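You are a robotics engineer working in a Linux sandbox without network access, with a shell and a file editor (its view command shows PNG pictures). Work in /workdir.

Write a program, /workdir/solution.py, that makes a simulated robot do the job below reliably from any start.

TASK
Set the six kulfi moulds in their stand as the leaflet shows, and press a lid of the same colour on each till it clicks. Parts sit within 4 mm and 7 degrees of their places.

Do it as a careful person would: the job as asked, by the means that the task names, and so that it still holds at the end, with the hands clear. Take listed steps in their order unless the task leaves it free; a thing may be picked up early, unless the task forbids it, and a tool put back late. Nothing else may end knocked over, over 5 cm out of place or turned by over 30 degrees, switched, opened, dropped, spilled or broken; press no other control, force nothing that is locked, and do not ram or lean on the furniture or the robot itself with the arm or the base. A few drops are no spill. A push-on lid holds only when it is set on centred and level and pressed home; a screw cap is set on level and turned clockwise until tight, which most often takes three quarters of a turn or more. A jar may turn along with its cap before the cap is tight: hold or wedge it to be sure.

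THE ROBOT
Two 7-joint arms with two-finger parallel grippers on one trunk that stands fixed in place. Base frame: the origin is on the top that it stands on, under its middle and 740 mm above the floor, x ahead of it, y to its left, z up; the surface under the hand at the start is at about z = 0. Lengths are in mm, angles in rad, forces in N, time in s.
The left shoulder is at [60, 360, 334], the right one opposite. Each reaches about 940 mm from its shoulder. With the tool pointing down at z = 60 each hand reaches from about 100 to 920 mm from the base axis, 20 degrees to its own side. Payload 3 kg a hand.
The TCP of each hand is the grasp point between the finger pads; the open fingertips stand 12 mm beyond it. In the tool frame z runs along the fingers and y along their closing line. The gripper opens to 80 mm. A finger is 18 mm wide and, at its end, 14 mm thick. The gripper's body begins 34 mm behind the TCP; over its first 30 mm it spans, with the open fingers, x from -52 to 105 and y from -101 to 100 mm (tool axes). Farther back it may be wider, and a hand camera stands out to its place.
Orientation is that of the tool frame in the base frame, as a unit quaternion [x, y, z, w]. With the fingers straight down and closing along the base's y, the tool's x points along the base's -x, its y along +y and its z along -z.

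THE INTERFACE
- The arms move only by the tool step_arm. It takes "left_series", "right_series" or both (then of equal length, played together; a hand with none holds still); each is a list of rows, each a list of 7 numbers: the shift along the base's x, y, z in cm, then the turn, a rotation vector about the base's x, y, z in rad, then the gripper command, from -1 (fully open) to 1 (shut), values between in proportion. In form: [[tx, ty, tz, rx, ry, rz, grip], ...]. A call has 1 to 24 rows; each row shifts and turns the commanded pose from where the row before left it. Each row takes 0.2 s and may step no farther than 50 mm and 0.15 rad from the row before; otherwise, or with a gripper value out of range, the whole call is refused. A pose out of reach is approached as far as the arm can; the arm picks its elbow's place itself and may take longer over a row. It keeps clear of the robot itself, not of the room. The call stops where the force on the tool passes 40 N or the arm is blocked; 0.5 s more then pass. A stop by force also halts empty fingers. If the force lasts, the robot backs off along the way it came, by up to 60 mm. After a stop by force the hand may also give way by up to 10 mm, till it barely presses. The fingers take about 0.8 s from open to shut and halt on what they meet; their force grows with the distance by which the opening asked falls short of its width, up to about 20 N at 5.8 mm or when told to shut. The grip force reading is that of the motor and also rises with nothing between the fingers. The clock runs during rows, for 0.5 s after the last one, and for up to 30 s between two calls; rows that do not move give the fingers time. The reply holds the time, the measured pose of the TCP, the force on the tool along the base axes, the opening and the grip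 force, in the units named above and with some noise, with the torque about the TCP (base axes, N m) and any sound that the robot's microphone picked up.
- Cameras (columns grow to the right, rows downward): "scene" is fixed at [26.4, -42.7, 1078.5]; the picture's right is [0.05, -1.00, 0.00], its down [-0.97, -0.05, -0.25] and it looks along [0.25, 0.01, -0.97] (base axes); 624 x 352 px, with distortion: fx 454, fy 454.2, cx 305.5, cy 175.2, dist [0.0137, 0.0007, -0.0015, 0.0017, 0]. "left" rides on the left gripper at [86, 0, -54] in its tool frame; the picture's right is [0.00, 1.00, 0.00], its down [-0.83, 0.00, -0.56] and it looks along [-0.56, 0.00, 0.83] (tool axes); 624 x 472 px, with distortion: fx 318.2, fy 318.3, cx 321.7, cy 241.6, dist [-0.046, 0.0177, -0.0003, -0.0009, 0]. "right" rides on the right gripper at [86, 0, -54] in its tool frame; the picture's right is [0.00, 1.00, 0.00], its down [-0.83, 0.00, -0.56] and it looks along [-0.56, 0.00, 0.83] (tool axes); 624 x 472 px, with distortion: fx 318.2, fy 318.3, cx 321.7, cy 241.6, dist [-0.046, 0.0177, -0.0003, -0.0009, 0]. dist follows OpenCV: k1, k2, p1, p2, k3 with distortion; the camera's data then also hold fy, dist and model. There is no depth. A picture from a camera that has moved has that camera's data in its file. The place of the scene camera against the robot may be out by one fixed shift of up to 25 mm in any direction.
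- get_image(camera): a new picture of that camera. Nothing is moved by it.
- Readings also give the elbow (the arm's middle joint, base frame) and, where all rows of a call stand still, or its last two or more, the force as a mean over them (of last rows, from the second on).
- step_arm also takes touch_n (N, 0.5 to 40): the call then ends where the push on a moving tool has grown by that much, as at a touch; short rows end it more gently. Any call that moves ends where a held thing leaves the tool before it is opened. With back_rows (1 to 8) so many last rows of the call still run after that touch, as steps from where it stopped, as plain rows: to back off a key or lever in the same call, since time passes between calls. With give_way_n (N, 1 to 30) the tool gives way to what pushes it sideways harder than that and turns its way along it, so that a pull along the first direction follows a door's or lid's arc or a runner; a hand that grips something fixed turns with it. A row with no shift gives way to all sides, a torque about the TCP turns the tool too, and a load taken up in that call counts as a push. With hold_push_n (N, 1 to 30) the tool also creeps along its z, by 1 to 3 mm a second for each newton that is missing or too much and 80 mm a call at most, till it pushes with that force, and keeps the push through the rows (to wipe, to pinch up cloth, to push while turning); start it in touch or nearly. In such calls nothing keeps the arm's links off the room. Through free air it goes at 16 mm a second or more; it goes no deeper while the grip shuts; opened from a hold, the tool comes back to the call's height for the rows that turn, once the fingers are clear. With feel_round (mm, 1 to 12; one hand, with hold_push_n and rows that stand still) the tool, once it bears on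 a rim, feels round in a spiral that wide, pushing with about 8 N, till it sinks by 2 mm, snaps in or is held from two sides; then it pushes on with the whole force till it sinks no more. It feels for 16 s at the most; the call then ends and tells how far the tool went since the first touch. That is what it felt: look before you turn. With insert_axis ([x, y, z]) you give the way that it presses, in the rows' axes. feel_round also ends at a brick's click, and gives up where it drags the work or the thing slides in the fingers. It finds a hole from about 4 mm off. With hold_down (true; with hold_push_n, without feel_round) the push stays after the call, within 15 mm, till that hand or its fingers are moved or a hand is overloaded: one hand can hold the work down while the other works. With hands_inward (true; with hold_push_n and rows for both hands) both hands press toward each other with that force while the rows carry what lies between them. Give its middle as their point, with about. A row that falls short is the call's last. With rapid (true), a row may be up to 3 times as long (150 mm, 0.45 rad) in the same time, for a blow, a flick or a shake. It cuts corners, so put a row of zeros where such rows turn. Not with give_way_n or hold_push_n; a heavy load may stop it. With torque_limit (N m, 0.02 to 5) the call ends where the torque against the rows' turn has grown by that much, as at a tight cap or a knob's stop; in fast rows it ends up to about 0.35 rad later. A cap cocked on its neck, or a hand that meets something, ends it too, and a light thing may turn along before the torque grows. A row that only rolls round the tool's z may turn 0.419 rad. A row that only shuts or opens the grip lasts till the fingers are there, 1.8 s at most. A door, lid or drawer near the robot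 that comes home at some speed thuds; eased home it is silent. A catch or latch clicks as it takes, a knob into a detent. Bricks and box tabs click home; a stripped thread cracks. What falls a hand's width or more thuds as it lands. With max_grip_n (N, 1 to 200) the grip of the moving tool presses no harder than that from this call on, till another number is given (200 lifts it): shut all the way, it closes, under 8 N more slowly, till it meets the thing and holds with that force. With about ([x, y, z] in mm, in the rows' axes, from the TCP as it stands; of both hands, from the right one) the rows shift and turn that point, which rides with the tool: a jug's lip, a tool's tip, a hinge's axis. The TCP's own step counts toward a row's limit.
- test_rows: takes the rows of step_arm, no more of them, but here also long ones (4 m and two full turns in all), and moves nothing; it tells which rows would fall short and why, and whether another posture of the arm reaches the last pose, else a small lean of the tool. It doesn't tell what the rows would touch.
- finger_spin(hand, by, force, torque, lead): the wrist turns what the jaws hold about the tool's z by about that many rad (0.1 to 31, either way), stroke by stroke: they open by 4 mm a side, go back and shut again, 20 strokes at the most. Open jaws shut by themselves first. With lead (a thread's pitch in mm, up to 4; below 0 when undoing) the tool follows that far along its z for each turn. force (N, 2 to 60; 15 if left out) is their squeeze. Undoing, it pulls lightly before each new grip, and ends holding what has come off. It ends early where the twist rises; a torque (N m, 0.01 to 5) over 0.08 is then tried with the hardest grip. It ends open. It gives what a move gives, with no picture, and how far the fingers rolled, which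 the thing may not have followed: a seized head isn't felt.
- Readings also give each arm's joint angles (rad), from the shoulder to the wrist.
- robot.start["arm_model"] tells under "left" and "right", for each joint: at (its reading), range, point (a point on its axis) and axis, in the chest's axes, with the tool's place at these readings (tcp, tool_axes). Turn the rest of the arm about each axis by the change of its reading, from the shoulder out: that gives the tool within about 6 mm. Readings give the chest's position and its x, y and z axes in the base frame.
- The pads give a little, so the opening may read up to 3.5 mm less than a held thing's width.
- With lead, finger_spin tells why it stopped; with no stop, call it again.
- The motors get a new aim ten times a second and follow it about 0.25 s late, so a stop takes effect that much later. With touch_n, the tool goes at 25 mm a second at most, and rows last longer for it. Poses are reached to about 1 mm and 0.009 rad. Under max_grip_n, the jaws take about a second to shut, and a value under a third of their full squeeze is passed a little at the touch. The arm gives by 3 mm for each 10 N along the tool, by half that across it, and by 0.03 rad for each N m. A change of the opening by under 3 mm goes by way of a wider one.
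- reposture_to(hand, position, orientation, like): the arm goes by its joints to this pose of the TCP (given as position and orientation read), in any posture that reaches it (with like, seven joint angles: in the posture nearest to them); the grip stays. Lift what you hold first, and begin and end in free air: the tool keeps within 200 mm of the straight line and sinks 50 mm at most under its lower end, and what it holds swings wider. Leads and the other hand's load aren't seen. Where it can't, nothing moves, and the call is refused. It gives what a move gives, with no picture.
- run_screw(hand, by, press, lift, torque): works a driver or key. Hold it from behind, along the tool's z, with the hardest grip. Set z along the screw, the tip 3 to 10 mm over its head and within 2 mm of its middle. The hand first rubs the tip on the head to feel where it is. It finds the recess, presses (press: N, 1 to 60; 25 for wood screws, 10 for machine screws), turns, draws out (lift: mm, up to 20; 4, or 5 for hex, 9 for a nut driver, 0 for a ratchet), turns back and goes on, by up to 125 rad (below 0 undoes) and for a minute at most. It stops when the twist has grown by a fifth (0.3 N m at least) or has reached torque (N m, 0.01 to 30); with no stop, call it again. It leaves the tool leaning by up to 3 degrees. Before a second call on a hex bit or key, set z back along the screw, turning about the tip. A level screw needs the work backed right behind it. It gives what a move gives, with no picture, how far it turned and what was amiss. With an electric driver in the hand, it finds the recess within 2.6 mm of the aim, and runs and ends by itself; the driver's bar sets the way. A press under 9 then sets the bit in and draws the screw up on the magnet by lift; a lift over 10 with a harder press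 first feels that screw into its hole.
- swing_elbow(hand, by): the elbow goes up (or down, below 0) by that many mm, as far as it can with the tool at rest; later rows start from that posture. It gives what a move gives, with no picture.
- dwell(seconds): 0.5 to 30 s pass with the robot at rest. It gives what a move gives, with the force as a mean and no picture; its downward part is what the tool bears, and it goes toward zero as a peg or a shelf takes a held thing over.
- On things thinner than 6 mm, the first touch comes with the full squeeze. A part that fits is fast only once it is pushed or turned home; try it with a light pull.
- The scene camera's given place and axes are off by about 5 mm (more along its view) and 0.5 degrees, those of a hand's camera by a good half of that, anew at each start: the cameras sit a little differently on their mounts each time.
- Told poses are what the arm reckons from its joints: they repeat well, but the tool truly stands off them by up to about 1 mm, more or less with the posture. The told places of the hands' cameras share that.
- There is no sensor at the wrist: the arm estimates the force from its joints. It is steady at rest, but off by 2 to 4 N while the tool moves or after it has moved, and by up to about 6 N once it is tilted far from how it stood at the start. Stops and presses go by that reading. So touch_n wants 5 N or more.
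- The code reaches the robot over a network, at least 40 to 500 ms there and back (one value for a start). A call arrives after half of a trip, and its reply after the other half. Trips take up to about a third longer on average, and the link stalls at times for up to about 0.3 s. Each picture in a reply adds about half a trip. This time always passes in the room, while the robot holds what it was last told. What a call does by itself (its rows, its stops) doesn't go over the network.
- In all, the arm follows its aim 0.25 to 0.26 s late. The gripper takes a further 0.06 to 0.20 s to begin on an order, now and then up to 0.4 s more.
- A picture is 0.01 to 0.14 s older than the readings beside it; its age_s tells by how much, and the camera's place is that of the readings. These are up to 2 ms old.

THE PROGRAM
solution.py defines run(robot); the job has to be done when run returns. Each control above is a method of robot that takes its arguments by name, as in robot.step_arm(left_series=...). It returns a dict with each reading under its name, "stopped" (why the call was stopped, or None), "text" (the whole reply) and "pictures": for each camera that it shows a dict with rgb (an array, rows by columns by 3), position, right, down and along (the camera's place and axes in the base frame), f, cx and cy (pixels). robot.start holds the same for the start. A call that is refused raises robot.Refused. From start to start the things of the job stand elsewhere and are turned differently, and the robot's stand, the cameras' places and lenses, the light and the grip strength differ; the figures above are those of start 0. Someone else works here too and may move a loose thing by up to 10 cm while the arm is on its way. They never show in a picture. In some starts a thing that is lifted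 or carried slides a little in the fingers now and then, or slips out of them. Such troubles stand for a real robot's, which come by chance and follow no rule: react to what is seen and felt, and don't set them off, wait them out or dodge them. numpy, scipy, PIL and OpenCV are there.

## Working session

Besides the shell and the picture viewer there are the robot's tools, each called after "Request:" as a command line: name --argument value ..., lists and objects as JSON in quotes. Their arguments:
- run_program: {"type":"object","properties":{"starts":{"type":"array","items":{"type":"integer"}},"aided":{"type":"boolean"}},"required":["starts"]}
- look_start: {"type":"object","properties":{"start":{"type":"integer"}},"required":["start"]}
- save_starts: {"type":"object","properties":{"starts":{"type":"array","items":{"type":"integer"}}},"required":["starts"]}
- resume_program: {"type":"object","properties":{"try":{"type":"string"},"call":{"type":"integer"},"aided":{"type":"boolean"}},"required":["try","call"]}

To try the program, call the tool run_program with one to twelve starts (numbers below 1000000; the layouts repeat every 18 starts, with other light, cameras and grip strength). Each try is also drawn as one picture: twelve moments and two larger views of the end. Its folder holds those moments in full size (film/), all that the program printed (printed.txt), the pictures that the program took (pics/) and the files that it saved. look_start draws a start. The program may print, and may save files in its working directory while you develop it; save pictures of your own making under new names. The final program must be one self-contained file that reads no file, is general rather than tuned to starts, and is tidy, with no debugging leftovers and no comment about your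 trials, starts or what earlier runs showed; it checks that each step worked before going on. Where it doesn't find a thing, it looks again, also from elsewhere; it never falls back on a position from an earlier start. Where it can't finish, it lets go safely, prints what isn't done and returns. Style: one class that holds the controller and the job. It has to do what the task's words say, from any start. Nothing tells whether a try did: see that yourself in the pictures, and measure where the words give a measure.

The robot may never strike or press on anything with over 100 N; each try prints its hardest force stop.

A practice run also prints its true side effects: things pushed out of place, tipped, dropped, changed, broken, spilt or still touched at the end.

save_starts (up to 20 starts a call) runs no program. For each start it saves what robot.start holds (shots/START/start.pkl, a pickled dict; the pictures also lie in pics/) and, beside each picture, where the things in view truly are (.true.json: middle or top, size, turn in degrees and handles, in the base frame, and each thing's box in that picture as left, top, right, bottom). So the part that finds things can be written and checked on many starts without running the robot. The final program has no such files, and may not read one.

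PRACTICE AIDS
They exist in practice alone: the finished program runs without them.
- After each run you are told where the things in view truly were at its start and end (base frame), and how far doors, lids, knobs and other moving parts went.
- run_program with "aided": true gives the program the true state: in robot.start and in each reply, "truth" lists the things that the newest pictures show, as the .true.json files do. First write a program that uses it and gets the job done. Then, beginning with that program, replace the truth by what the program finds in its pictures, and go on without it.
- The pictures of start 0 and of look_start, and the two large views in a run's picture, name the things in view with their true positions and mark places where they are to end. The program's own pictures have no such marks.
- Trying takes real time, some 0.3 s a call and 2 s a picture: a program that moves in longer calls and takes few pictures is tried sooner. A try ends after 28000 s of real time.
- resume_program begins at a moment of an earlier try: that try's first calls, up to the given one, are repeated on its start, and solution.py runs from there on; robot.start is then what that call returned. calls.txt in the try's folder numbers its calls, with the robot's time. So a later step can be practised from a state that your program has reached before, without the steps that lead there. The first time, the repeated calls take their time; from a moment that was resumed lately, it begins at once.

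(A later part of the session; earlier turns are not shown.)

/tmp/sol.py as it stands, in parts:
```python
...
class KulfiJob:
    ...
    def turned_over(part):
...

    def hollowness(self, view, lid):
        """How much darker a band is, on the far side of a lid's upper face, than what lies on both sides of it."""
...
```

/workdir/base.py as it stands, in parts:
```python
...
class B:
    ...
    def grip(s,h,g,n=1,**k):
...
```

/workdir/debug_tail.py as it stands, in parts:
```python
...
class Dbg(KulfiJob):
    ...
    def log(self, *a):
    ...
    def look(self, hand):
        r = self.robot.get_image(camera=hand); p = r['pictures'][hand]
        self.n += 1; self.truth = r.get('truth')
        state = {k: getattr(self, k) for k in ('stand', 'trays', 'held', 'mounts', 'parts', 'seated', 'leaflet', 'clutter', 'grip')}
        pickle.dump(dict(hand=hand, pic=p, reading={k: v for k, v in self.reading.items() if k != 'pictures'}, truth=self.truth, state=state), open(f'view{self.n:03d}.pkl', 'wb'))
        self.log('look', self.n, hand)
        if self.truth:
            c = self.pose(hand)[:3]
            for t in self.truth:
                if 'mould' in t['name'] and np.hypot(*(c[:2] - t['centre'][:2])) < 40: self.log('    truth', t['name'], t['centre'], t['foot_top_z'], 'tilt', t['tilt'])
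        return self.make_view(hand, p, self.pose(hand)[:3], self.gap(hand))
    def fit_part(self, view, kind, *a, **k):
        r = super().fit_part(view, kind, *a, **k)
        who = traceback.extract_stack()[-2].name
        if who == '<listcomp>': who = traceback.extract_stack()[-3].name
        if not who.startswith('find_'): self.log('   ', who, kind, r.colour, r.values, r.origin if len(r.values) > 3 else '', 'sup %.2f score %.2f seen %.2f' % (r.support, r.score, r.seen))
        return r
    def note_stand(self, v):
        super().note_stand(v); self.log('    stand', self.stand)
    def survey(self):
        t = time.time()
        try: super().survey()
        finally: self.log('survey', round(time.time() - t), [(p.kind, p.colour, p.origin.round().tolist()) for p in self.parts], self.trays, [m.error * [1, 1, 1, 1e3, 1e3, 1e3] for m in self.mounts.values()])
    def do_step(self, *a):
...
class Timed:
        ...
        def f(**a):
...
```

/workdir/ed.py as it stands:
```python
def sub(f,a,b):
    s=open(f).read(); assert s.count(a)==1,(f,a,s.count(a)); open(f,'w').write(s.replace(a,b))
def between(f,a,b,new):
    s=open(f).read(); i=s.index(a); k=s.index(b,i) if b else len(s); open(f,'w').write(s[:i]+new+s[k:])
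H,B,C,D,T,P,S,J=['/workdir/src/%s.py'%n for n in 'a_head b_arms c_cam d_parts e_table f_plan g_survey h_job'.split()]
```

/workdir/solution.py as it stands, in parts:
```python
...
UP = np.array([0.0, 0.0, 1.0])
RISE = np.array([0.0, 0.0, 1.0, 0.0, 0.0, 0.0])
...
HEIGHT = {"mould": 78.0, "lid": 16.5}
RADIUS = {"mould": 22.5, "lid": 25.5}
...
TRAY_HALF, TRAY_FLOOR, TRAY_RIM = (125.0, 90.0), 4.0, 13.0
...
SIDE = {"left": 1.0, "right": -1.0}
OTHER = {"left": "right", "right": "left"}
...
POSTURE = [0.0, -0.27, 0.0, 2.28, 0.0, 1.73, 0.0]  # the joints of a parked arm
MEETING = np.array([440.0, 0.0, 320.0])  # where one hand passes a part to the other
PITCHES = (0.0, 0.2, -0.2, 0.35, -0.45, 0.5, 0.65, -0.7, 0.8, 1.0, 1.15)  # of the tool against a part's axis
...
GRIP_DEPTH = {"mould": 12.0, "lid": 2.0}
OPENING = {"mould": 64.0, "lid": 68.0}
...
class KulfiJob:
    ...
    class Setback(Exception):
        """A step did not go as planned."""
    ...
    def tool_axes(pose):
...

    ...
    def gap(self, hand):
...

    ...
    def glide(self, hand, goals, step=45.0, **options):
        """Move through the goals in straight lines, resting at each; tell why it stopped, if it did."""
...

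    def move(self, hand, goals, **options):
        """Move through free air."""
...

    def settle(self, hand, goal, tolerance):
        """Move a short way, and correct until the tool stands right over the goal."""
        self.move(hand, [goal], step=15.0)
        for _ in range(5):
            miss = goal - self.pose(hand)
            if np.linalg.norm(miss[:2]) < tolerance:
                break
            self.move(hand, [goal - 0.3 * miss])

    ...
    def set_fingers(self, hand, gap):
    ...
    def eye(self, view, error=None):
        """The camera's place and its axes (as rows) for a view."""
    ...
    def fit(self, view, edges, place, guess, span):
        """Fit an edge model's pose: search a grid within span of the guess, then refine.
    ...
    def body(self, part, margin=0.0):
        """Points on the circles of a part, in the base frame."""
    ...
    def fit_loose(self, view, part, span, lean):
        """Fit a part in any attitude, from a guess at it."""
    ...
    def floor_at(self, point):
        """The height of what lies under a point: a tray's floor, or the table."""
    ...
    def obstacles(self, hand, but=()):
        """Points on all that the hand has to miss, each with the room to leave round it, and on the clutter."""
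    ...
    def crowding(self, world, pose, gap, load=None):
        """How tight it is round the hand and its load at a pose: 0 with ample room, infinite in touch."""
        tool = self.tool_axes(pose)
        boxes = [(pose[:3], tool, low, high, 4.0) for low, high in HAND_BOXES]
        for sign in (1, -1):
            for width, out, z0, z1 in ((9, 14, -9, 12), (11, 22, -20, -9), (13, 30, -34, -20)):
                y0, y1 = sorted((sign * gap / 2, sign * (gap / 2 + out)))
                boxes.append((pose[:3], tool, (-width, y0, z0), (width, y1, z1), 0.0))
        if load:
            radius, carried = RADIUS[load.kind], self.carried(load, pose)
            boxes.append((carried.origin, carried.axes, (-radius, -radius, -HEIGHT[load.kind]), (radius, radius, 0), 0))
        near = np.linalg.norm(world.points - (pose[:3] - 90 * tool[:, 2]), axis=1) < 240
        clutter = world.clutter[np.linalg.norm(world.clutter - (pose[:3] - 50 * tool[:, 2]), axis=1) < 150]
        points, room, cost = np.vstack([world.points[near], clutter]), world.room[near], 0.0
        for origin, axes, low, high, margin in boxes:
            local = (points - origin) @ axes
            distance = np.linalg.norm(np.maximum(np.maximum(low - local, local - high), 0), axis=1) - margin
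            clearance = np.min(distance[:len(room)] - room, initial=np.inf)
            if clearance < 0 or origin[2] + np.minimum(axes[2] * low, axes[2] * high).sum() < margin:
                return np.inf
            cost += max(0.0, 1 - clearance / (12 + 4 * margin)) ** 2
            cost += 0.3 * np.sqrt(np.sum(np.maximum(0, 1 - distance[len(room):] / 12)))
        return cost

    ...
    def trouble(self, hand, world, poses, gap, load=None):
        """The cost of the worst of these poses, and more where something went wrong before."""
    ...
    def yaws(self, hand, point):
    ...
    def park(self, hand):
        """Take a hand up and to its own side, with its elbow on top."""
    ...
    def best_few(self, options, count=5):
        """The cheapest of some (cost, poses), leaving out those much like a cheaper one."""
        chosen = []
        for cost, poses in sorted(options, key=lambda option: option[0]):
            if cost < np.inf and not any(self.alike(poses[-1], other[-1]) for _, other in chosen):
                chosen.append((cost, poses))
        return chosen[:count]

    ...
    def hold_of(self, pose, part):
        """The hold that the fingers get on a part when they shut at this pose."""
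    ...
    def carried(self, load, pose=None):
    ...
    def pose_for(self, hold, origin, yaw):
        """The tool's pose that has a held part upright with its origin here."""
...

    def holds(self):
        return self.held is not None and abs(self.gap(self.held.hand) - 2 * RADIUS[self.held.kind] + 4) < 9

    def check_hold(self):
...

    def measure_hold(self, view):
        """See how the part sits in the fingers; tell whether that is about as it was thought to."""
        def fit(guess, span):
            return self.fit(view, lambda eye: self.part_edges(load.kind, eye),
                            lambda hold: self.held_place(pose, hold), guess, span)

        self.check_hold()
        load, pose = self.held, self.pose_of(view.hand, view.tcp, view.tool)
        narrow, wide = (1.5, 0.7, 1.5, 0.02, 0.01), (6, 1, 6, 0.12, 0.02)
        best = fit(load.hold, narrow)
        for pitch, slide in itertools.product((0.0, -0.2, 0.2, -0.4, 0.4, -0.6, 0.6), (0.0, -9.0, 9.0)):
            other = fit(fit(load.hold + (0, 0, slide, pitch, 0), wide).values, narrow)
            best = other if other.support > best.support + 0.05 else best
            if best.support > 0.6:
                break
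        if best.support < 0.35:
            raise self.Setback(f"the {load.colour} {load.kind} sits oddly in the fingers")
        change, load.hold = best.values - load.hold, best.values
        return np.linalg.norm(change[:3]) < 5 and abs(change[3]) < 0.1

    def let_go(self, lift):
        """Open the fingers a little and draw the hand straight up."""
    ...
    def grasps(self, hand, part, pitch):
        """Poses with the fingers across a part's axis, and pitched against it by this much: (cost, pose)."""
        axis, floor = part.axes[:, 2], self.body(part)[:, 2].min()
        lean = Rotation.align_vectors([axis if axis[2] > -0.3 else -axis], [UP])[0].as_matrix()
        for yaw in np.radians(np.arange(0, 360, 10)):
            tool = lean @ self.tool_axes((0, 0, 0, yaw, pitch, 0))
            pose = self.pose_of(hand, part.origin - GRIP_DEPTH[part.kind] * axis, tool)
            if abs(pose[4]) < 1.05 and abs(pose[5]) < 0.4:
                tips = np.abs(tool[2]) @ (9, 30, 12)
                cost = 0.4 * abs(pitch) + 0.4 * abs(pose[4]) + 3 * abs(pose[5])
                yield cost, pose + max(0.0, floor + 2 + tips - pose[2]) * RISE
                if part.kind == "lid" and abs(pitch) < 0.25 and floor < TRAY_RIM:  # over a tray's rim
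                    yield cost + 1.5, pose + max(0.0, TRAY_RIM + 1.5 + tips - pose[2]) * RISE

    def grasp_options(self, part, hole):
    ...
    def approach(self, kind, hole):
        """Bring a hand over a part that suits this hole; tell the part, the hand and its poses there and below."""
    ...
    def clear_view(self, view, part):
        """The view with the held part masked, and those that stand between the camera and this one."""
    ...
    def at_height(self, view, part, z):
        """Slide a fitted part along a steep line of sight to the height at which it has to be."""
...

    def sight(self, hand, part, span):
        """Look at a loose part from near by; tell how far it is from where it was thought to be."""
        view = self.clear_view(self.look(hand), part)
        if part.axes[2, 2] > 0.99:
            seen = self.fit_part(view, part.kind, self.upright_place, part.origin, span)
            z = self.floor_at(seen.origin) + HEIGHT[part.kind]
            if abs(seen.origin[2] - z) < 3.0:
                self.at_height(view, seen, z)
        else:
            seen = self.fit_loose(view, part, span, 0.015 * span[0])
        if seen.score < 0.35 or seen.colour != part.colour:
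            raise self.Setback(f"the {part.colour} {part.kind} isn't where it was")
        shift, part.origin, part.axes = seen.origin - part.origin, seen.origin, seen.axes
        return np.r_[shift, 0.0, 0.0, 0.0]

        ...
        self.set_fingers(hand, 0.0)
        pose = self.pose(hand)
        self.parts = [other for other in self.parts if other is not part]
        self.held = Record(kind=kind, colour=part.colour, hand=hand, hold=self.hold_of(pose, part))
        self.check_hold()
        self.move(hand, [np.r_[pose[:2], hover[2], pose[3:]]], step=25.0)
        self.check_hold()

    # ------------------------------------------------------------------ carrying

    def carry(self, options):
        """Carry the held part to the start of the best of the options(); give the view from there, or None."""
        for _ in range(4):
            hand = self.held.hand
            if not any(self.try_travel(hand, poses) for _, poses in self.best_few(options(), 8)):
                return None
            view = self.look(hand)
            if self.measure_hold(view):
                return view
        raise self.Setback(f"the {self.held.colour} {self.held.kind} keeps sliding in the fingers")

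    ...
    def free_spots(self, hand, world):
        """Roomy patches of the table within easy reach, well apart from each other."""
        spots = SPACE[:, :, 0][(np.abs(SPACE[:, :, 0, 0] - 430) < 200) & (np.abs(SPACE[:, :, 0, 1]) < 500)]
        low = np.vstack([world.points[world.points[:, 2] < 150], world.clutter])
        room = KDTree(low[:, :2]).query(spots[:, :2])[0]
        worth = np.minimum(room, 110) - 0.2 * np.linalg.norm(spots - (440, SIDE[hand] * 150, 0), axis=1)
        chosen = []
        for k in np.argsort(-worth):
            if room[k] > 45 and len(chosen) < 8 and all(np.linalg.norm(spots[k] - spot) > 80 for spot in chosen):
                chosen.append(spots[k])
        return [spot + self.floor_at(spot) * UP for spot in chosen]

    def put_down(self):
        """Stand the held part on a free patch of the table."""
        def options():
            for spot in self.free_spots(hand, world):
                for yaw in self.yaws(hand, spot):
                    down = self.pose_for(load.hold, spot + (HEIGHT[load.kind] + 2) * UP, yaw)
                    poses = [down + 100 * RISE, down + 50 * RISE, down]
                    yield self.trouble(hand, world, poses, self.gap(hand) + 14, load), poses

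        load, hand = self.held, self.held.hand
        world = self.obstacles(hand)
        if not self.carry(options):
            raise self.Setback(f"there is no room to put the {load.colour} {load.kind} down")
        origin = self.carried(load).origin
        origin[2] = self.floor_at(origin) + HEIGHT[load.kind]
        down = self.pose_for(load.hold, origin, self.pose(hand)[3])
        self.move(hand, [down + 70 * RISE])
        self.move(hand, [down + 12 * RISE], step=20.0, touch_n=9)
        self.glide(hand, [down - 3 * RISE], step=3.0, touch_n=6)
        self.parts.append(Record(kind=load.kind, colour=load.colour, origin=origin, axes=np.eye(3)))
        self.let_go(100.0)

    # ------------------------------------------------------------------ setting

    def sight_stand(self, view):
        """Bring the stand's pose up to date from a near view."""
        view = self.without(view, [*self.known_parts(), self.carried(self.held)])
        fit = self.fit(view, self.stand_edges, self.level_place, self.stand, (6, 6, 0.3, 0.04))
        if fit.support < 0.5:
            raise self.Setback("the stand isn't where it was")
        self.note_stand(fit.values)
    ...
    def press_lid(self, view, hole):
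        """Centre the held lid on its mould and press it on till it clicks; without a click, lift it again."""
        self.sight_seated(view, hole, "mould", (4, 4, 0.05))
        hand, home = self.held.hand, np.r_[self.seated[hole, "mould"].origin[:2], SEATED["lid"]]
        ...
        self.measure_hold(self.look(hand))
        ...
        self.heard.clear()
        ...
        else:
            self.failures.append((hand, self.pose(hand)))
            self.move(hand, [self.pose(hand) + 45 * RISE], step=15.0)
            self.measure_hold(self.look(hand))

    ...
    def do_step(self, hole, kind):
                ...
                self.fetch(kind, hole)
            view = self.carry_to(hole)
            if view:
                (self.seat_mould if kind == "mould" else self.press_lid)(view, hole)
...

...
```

```bash
cd /workdir && python - <<'EOF'
from ed import *
sub(P,'y0, y1 = sorted((sign * gap / 2, sign * (gap / 2 + out)))','y0, y1 = sorted((sign * min(gap / 2, 25), sign * (gap / 2 + out)))  # with the way that they shut')
between(P,'            distance = np.linalg.norm(np.maximum(np.maximum(low - local','        return cost','''            beyond = np.maximum(low - local, local - high)
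            distance = np.linalg.norm(np.maximum(beyond, 0), axis=1) + np.minimum(beyond.max(1), 0) - margin
            clearance = np.min(distance[:len(room)] - room, initial=np.inf)
            if clearance < 0 or origin[2] + np.minimum(axes[2] * low, axes[2] * high).sum() < margin:
                return np.inf
            cost += max(0.0, 1 - clearance / (12 + 4 * margin)) ** 2
            cost += max(0.0, 1.5 - np.min(distance[len(room):], initial=np.inf) / 8)
''')
sub(P,'(pose[:3] - 50 * tool[:, 2]), axis=1) < 150]','(pose[:3] - 50 * tool[:, 2]), axis=1) < 160]')
sub(H,'MEETING = np.array([440.0, 0.0, 320.0])','MEETING = (400.0, 0.0, 320.0)')
between(J,'        best = fit(load.hold, narrow)','        if best.support < 0.35','''        best = fit(load.hold, narrow)
        for pitch, slide in itertools.product((0.0, -0.2, 0.2, -0.4, 0.4, -0.6, 0.6), (0.0, -9.0, 9.0)):
            other = fit(fit(load.hold + (0, 0, slide, pitch, 0), wide).values, narrow)
            best = other if other.support > best.support + 0.05 + 0.2 * abs(pitch) else best
            if best.support > 0.45:
                break
''')
sub(J,'''        lean = Rotation.align_vectors([axis if axis[2] > -0.3 else -axis], [UP])[0].as_matrix()''','''        lean = Rotation.align_vectors([axis], [UP])[0].as_matrix()''')
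sub(J,'''                tips = np.abs(tool[2]) @ (9, 30, 12)
                cost = 0.4 * abs(pitch) + 0.4 * abs(pose[4]) + 3 * abs(pose[5])
                yield cost, pose + max(0.0, floor + 2 + tips - pose[2]) * RISE
                if part.kind == "lid" and abs(pitch) < 0.25 and floor < TRAY_RIM:  # over a tray's rim
                    yield cost + 1.5, pose + max(0.0, TRAY_RIM + 1.5 + tips - pose[2]) * RISE
''','''                cost = 0.4 * abs(pitch) + 0.4 * abs(pose[4]) + 3 * abs(pose[5])
                yield cost, pose + max(0.0, floor + 2 - self.fingertips(pose)) * RISE
                if part.kind == "lid" and abs(pitch) < 0.25 and floor < TRAY_RIM:  # over a tray's rim
                    yield cost + 1.5, pose + max(0.0, TRAY_RIM + 1.5 - self.fingertips(pose)) * RISE
''')
sub(J,'''    def holds(self):''','''    def fingertips(self, pose):
        """The height of the lower fingertip at a pose."""
        return pose[2] - np.abs(self.tool_axes(pose)[2]) @ (9, 40, 12)

    def holds(self):''')
between(J,'    def sight(self, hand','    # ------------------------------------------------------------------ carrying','''    def sight(self, view, part, span):
        """Bring a loose part's pose up to date from a near view; tell how far it has shifted and tilted."""
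        view = self.clear_view(view, part)
        seen = self.fit_loose(view, self.fit_loose(view, part, span, 0.03 * span[0]), (1, 1, 1), 0.03)
        if part.axes[2, 2] > 0.999:
            level = self.fit_part(view, part.kind, self.upright_place, part.origin, span)
            z = self.floor_at(level.origin) + HEIGHT[part.kind]
            if level.score > seen.score - 0.14:
                seen = self.at_height(view, level, z) if abs(level.origin[2] - z) < 3.0 else level
        if seen.score < 0.35 or seen.colour != part.colour:
            raise self.Setback(f"the {part.colour} {part.kind} isn't where it was")
        shift, tilt = seen.origin - part.origin, np.linalg.norm(seen.axes[:, 2] - part.axes[:, 2])
        part.origin, part.axes = seen.origin, seen.axes
        return shift, tilt

    def fetch(self, kind, hole):
        """Take up a part of the colour that belongs in this hole."""
        for _ in range(3):
            part, hand, (hover, grasp) = self.approach(kind, hole)
            view = self.look(hand)
            shift, tilt = self.sight(view, part, (8, 8, 4))
            if np.linalg.norm(shift) < 4 and tilt < 0.1:
                break
        upside_down = kind == "lid" and self.hollowness(view, part) > 0.15
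        self.move(hand, [grasp + np.r_[shift, 0, 0, 0]], step=20.0, touch_n=9)
        if np.linalg.norm(self.sight(self.look(hand), part, (3, 3, 1))[0][:2]) > 3.5:
            raise self.Setback(f"the {part.colour} {kind} has shifted")
        self.grasp(hand, part)
        self.parts = [other for other in self.parts if other is not part]
        pose = self.pose(hand)
        self.move(hand, [np.r_[pose[:2], hover[2], pose[3:]]], step=25.0)
        self.check_hold()
        if upside_down:
            self.hand_over()

    def grasp(self, hand, part):
        """Shut the fingers on a part, and make sure by their gap that they have it and nothing else."""
        self.set_fingers(hand, 0.0)
        if not -10 < self.gap(hand) - 2 * RADIUS[part.kind] < 1.2:
            raise self.Setback(f"the fingers didn't shut on the {part.colour} {part.kind} as they should")
        self.held = Record(kind=part.kind, colour=part.colour, hand=hand, misses=0,
                           hold=self.hold_of(self.pose(hand), part))

    def hand_over(self):
        """Turn the held lid over: the other hand takes it from the opposite side, with its fingers crosswise."""
        def face_other_hand(hand, tcp, pitch):
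            tool = self.tool_axes((0, 0, 0, SIDE[hand] * np.pi / 2, np.pi / 2 + pitch, np.pi / 4))
            if not self.swing(hand, tcp, tool):
                raise self.Setback("the hands can't meet")

        giver, taker = self.held.hand, OTHER[self.held.hand]
        aside = np.array([0.0, SIDE[giver], 0.0, 0.0, 0.0, 0.0])
        self.park(giver)
        self.set_fingers(taker, OPENING["lid"])
        face_other_hand(giver, np.array(MEETING), self.held.hold[3])
        self.measure_hold(self.look(giver))
        lid = self.turned_over(self.carried(self.held))
        tcp = lid.origin - GRIP_DEPTH["lid"] * lid.axes[:, 2]
        face_other_hand(taker, tcp - 130 * aside[:3], 0.0)
        self.move(taker, [np.r_[tcp, self.pose(taker)[3:]]], step=20.0, touch_n=9)
        self.grasp(taker, lid)
        self.set_fingers(giver, OPENING["lid"])
        self.move(giver, [self.pose(giver) + 130 * aside], step=20.0)
        self.park(giver)
        self.park(taker)
        self.check_hold()

''')
between(J,'    def put_down(self):','    # ------------------------------------------------------------------ setting','''    def resting_pose(self, load, spot, yaw, pitch):
        """The tool's pose that has a held part over a spot, with it or the fingers just short of touching."""
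        pose = self.pose_for(np.r_[load.hold[:3], pitch, load.hold[4]], spot, yaw)
        lowest = min(self.body(self.carried(load, pose))[:, 2].min(), self.fingertips(pose))
        return pose + (self.floor_at(spot) + 4 - lowest) * RISE

    def put_down(self):
        """Stand the held part on a free patch of the table, as upright as the hand allows."""
        def options():
            for spot, share in itertools.product(self.free_spots(hand, world), (1.0, 0.8, 0.5)):
                pitch = share * load.hold[3]
                for yaw in self.yaws(hand, spot)[::2]:
                    down = self.resting_pose(load, spot, yaw, pitch)
                    poses = [down + 100 * RISE, down + 50 * RISE, down]
                    yield self.trouble(hand, world, poses, self.gap(hand) + 14, load) + 8 * (1 - share), poses

        load, hand = self.held, self.held.hand
        world = self.obstacles(hand)
        if not self.carry(options):
            raise self.Setback(f"there is no room to put the {load.colour} {load.kind} down")
        origin = self.carried(load).origin
        origin[2] = self.floor_at(origin) + HEIGHT[load.kind]
        down = self.resting_pose(load, origin, *self.pose(hand)[3:5])
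        self.move(hand, [down + 8 * RISE], step=20.0, touch_n=9)
        self.glide(hand, [down - 7 * RISE], step=3.0, touch_n=6)
        self.parts.append(Record(kind=load.kind, colour=load.colour, origin=origin, axes=np.eye(3)))
        self.let_go(100.0)

''')
sub(J,'''        return [spot + self.floor_at(spot) * UP for spot in chosen]''','''        return chosen''')
sub(J,'''            self.failures.append((hand, self.pose(hand)))
            self.move(hand, [self.pose(hand) + 45 * RISE], step=15.0)
''','''            self.held.misses += 1
            self.failures.append((hand, self.pose(hand)))
            self.move(hand, [self.pose(hand) + 45 * RISE], step=15.0)
''')
sub(J,'''            view = self.carry_to(hole)
            if view:''','''            view = self.carry_to(hole) if self.held.misses < 2 else None
            if view:''')
sub(J,'''        for _ in range(4):
            if not self.held:''','''        for _ in range(5):
            if not self.held:''')
EOF
cat > drop_tail.py <<'EOF'


class Drop(Dbg):
    """dev only: lets parts fall on the way, to practise the recovery"""
    plan = None
    def __init__(self, robot):
        super().__init__(robot)
        self.rng = np.random.default_rng(int(abs(robot.start['left_position'][0] * 1000 + robot.start['right_position'][1] * 77 + np.asarray(robot.start['pictures']['left']['rgb']).sum())))
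        self.dropped = set(); self.arm = False
    def carry_to(self, hole):
        key = (hole, self.held.kind)
        if key not in self.dropped:
            self.dropped.add(key)
            if self.held.kind == 'lid' and len([k for k in self.dropped if k[1] == 'lid']) == 1 and FLIP:
                self.log('FLIP'); self.hand_over(); self.put_down(); raise self.Setback('flipped for practice')
            self.arm = self.rng.random() < CHANCE
        return super().carry_to(hole)
    def send(self, hand, rows, **o):
        if self.arm and self.held and self.held.hand == hand and len(rows) > 3:
            self.arm = False
            k = int(self.rng.integers(0, len(rows) - 2))
            self.grip[hand] = -1.0
            rows = rows[:k] + [r[:6] + [-1.0] for r in rows[k:k + 2]]
            super().send(hand, rows, **o); self.log('DROP', self.held.kind, self.held.colour)
            return 'dropped for practice'
        return super().send(hand, rows, **o)

CHANCE, FLIP = 0.4, True
def run(robot):
    t = time.time(); robot = Timed(robot); j = Drop(robot)
    try: j.run()
    finally: print('real', round(time.time() - t), robot.t, 'cpu', round(time.process_time()), 'views', j.n)
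EOF
cat > build.sh <<'EOF'
#!/bin/sh
cd /workdir; cat src/*.py > solution.py
[ "$1" = final ] || cat debug_tail.py >> solution.py
[ "$1" = drop ] && cat drop_tail.py >> solution.py
python -m py_compile solution.py && wc -l solution.py
EOF
python - <<'EOF'
from ed import *
sub('debug_tail.py',"""                if 'mould' in t['name'] and np.hypot(*(c[:2] - t['centre'][:2])) < 40: self.log""","""                if 'mould' in t['name'] and (np.hypot(*(c[:2] - t['centre'][:2])) < 40 or t['tilt'] > 5): self.log""")
sub('debug_tail.py',"""        if not who.startswith('find_'): self.log""","""        if who == 'fit_loose': who = ''.join(f.name for f in traceback.extract_stack()[-4:-2])
        if 'find_' not in who: self.log""")
sub('debug_tail.py',"p.origin.round().tolist()) for p","p.origin.round().astype(int).tolist(), *([p.axes[:, 2]] if p.axes[2, 2] < .999 else [])) for p")
sub('debug_tail.py',"""    def note_stand(""","""    def measure_hold(self, view):
        r = super().measure_hold(view); self.log('    hold', self.held.hold, r); return r
    def swing(self, hand, *a):
        r = super().swing(hand, *a); self.log('swing', hand, r, self.pose(hand), self.reading[hand + '_joint angles'], self.reading[hand + '_elbow'], self.reading.get('stopped') or ''); return r
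    def put_down(self):
        self.log('put_down'); return super().put_down()
    def draw_back(self):
        self.log('draw_back'); return super().draw_back()
    def note_stand(""")
EOF
./build.sh drop; python - <<'EOF'
from off import *
j,v=load('011_start5',49)
w=j.obstacles('right'); print(np.array([j.crowding(w,np.array([588,-435,14.5,y,0,0]),68) for y in np.arange(-1.6,1.7,.25)]))
j,v=load('011_start13',61); print(j.measure_hold(v), j.held.hold)
EOF
python t31.py 010_start10 | cut -c1-200
```

```text
1442 solution.py
[inf inf inf inf inf inf inf inf inf inf inf inf inf inf]
True [-0.24 -0.09  0.13  0.65 -0.  ]
010_start10 [31, 32, 33, 34, 35, 36, 37, 38] survey 15.599264144897461 8 4
lid green [ 477.2  -256.86   16.5 ] [0. 0. 1.] 3.7s 9 [np.float64(0.02), np.float64(0.19), np.float64(0.2)] right [ 477.2  -256.86   14.5     0.35    0.      0.  ] [ 0.  0.  2. -0.  0.]
lid green [ 224.09 -282.78   16.5 ] [0. 0. 1.] 1.7s 5 [np.float64(4.85), np.float64(5.17), np.float64(5.41)] left [ 224.09 -282.78   26.5    -2.79    0.      0.  ] [  0.   0. -10.  -0.   0.]
lid yellow [ 437.69 -142.63   16.5 ] [0. 0. 1.] 4.4s 10 [np.float64(0.85), np.float64(0.99), np.float64(1.35)] right [ 437.69 -142.63   14.5     2.79   -0.      0.  ] [ 0. -0.  2. -0.  0.]
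mould pink [500.47 170.05  78.  ] [0. 0. 1.] 2.6s 10 [np.float64(0.1), np.float64(0.11), np.float64(0.22)] left [500.47 170.05  66.    -0.52   0.     0.  ] [-0.  0. 12. -0.  0.]
lid pink [ 358.61 -425.35   20.5 ] [0. 0. 1.] 2.4s 5 [np.float64(0.16), np.float64(0.18), np.float64(0.19)] right [ 358.61 -425.35   19.55   -0.17    0.2     0.  ] [-0.   -0.    0.95  0.2   0.  ]
mould green [227.03 128.02  78.  ] [0. 0. 1.] 2.5s 10 [np.float64(0.61), np.float64(0.67), np.float64(0.72)] left [227.03 128.02  66.    -0.87   0.2    0.  ] [ 0.   0.  12.   0.2  0. ]
lid pink [ 579.39 -433.4    16.5 ] [0. 0. 1.] 2.3s 5 [np.float64(0.04), np.float64(0.22), np.float64(0.27)] right [ 579.39 -433.4    14.5     1.22    0.      0.  ] [0. 0. 2. 0. 0.]
lid yellow [ 317.77 -289.36   20.5 ] [0. 0. 1.] 2.8s 5 [np.float64(3.41), np.float64(3.94), np.float64(4.21)] right [ 317.77 -289.36   28.05   -0.7     0.2     0.  ] [ 0.    0.   -7.55  0.2   0.  ]
```

```bash
cd /workdir && n=$(grep -n "==== step (2, 'lid')" runs/011_start10/log.txt | head -1 | cut -d: -f1); sed -n "$n,+105p" runs/011_start10/log.txt | grep -v "truth\|look" | cut -c1-130 | awk 'NR<16 || NR>34' | head -40
```

```text
[ 286.7] ==== step (2, 'lid')
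[ 292.9] send left 14 {} [389.7 419.7 349.8   0.    0.6  -0. ] F [0.5, -2.0, -2.9] gap 59.8  
[ 296.0] send right 9 {} [ 317.2 -288.9  120.    -0.7    0.2    0. ] F [-0.1, -1.3, -1.0] gap 68.4  
[ 296.0]     sight lid yellow [ 318.17 -289.64   20.44]  sup 0.74 score 0.74 seen 1.00
[ 300.7] send right 6 {'touch_n': 9} [ 318.5 -288.9   28.3   -0.7    0.2   -0. ] F [0.2, 0.5, 0.0] gap 68.4  
[ 300.7]     sight lid yellow [ 318.6  -290.57   20.07]  sup 0.82 score 0.82 seen 1.00
[ 302.6] send right 1 {} [ 318.4 -289.    28.4   -0.7    0.2   -0. ] F [0.1, 0.5, 0.0] gap 48.6  
[ 304.4] send right 5 {} [ 318.  -289.1  119.6   -0.7    0.2   -0. ] F [0.7, 1.0, -0.2] gap 48.6  
[ 307.3] send right 10 {} [242.7 -38.7 133.3   0.6   0.2  -0. ] F [0.6, 0.5, 0.4] gap 48.6  
[ 307.3]     sight_seated mould yellow [198.78 -68.64  85.  ]  sup 0.79 score 0.79 seen 1.00
[ 309.2] send right 5 {} [199.2 -69.9 114.9   0.6   0.2  -0. ] F [2.2, -0.2, -0.1] gap 48.6  
[ 310.4] send right 2 {} [197.6  -69.2  112.7    0.6    0.19  -0.  ] F [1.0, 0.1, 0.6] gap 48.6  
[ 313.1] send right 11 {'touch_n': 14} [197.5  -69.    98.9    0.6    0.19  -0.  ] F [0.6, -2.5, 7.7] gap 48.6 snap stopped in row
[ 314.5] send right 1 {} [197.5  -69.1   98.9    0.6    0.19  -0.  ] F [1.0, -0.9, 0.8] gap 59.6  
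[ 315.9] send right 4 {} [196.6  -68.6  164.2    0.6    0.19  -0.  ] F [0.6, 0.4, -0.2] gap 59.6  
[ 353.0] send right 7 {'touch_n': 9} [ 478.5  -259.5    14.3     0.18    0.2    -0.  ] F [0.6, -0.2, 0.7] gap 68.2  
[ 353.0]     sight lid green [ 478.81 -258.99   16.03]  sup 0.71 score 0.71 seen 1.00
[ 355.0] send right 1 {} [ 478.5  -259.4    14.3     0.18    0.2    -0.  ] F [0.8, 0.1, 0.7] gap 49.5  
[ 356.8] send right 6 {} [ 477.9  -260.    119.5     0.18    0.2    -0.  ] F [0.0, 0.7, -1.0] gap 49.5  
[ 358.8] send right 6 {} [ 291.9  -135.5   123.9     0.48    0.2     0.01] F [0.1, 0.0, 0.4] gap 49.5  
[ 358.8]     sight_seated mould green [ 242.67 -158.83   85.  ]  sup 0.80 score 0.80 seen 1.00
[ 360.8] send right 5 {} [ 242.8  -159.2   104.9     0.48    0.2    -0.01] F [1.3, 0.7, 0.9] gap 49.5  
[ 362.1] send right 2 {} [ 242.8  -159.6   102.7     0.47    0.19   -0.  ] F [1.4, -0.4, 0.7] gap 49.5  
[ 363.1] send right 2 {} [ 242.3  -158.3   102.4     0.48    0.2     0.  ] F [0.3, -0.6, -0.3] gap 49.5  
[ 364.1] send right 2 {} [ 242.9  -159.4   102.5     0.47    0.2    -0.01] F [-0.2, 0.4, -0.3] gap 49.5  
[ 365.1] send right 2 {} [ 242.   -159.4   102.4     0.48    0.2     0.  ] F [0.2, 0.3, -0.4] gap 49.5  
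[ 366.1] send right 2 {} [ 242.4  -158.1   102.4     0.48    0.2    -0.01] F [-0.4, 0.3, 0.0] gap 49.5  
[ 367.1] send right 2 {} [ 242.7  -159.7   102.4     0.48    0.2     0.  ] F [-0.1, 0.2, 0.8] gap 49.5  
[ 369.6] send right 11 {'touch_n': 14} [ 243.1  -159.3    88.8     0.48    0.2     0.  ] F [1.8, -1.1, 1.3] gap 49.5 snap stopped 
[ 371.5] send right 1 {} [ 243.1  -159.4    88.7     0.48    0.2     0.  ] F [1.2, -1.5, 1.0] gap 60.5  
[ 372.9] send right 4 {} [ 242.1  -159.2   153.8     0.48    0.2     0.  ] F [0.3, 0.1, -0.3] gap 60.5  
[ 372.9]     sight_seated lid green [ 242.73 -158.74   91.07]  sup 0.88 score 0.88 seen 1.00
[ 372.9] ==== step (5, 'lid')
[ 377.8] send right 13 {} [ 579.9  -433.4   120.4    -1.22    0.2    -0.01] F [-0.4, 0.5, 0.5] gap 68.6  
[ 377.8]     sight lid pink [ 580.29 -435.64   16.39]  sup 0.65 score 0.65 seen 1.00
[ 383.1] send right 7 {'touch_n': 9} [ 580.1  -434.7    15.4    -1.22    0.2     0.  ] F [0.3, -0.1, 0.2] gap 68.6  
[ 383.1]     sight lid pink [ 579.86 -435.83   16.48]  sup 0.80 score 0.80 seen 1.00
[ 384.9] send right 1 {} [ 580.1  -434.8    15.6    -1.22    0.2     0.  ] F [0.7, 0.2, 0.3] gap 50.2  
[ 386.8] send right 6 {} [ 580.   -435.4   120.1    -1.22    0.2     0.  ] F [0.4, -0.1, 0.0] gap 50.2  
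[ 390.6] send right 15 {} [ 213.9  -101.    123.6     0.74    0.2     0.  ] F [0.7, -0.8, 0.6] gap 50.2  
```

```bash
cd /workdir && n=$(grep -n "==== step (1, 'lid')" runs/011_start10/log.txt | head -1 | cut -d: -f1); sed -n "$n,+45p" runs/011_start10/log.txt | grep -v "look" | cut -c1-150 | head -26
```

```text
[ 255.4] ==== step (1, 'lid')
[ 259.9] send right 10 {} [ 390.4 -420.5  349.8    0.     0.6    0. ] F [-0.5, 0.7, -0.3] gap 61.4  
[ 265.5] send left 24 {} [ 223.3  -283.9   119.9    -2.62    0.      0.  ] F [0.5, 1.0, 0.4] gap 68.0  
[ 265.5]     truth green mould lid [222.0, -285.0, 8.0] [0.0, 17.0] tilt 0
[ 265.5]     sight lid green [ 221.55 -285.14   16.56]  sup 0.75 score 0.75 seen 1.00
[ 270.2] send left 6 {'touch_n': 9} [ 221.7  -285.3    26.4    -2.61    0.      0.  ] F [0.9, 1.9, -0.5] gap 68.0  
[ 270.2]     truth green mould lid [222.0, -285.0, 8.0] [0.0, 17.0] tilt 0
[ 270.2]     sight lid green [ 221.43 -285.25   16.94]  sup 0.75 score 0.75 seen 1.00
[ 272.1] send left 1 {} [ 221.7  -285.3    26.4    -2.61    0.      0.  ] F [0.7, 2.2, -0.2] gap 48.8  
[ 273.8] send left 5 {} [ 221.9  -285.1   120.     -2.61    0.      0.  ] F [2.2, 0.7, -2.9] gap 48.8  
[ 277.1] send left 12 {} [ 290.1  -145.3   135.7    -1.15   -0.     -0.  ] F [-0.4, 0.0, -1.8] gap 48.8  
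[ 277.1]     truth green mould lid [290.0, -145.0, 118.0] [110.0, 126.0] tilt 0
[ 277.1]     sight_seated mould green [266.44 -92.48  85.  ]  sup 0.76 score 0.76 seen 1.00
[ 279.2] send left 6 {} [265.9  -92.2  115.9   -1.15  -0.    -0.  ] F [1.1, -3.1, -2.6] gap 48.8  
[ 279.2]     truth green kulfi mould [266.0, -92.0, 46.0] [7.0, 85.0] tilt 0
[ 279.2]     truth green mould lid [266.0, -92.0, 98.0] [90.0, 106.0] tilt 0
[ 280.4] send left 2 {} [266.9  -92.5  113.8   -1.15  -0.    -0.  ] F [1.1, -2.3, -1.7] gap 48.8  
[ 281.4] send left 2 {} [266.6  -92.3  113.6   -1.15  -0.01  -0.  ] F [0.9, -1.3, -1.9] gap 48.8  
[ 284.3] send left 11 {'touch_n': 14} [266.7  -93.4  100.2   -1.15  -0.02  -0.  ] F [0.1, -2.1, -0.4] gap 48.8 snap stopped in row 11 (left hand): the
[ 285.3] send left 1 {} [266.7  -93.3  100.1   -1.15  -0.02  -0.  ] F [0.9, -2.2, -1.2] gap 59.8  
[ 286.7] send left 4 {} [266.3  -93.   165.    -1.15  -0.02  -0.  ] F [0.2, -0.1, -1.6] gap 59.8  
[ 286.7]     truth green kulfi mould [266.0, -93.0, 46.0] [7.0, 85.0] tilt 0
[ 286.7]     truth green mould lid [266.0, -93.0, 82.0] [74.0, 91.0] tilt 0
[ 286.7]     sight_seated lid green [266.86 -93.26  90.85]  sup 0.68 score 0.68 seen 1.00
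[ 286.7] ==== step (2, 'lid')
[ 292.9] send left 14 {} [389.7 419.7 349.8   0.    0.6  -0. ] F [0.5, -2.0, -2.9] gap 59.8  
```

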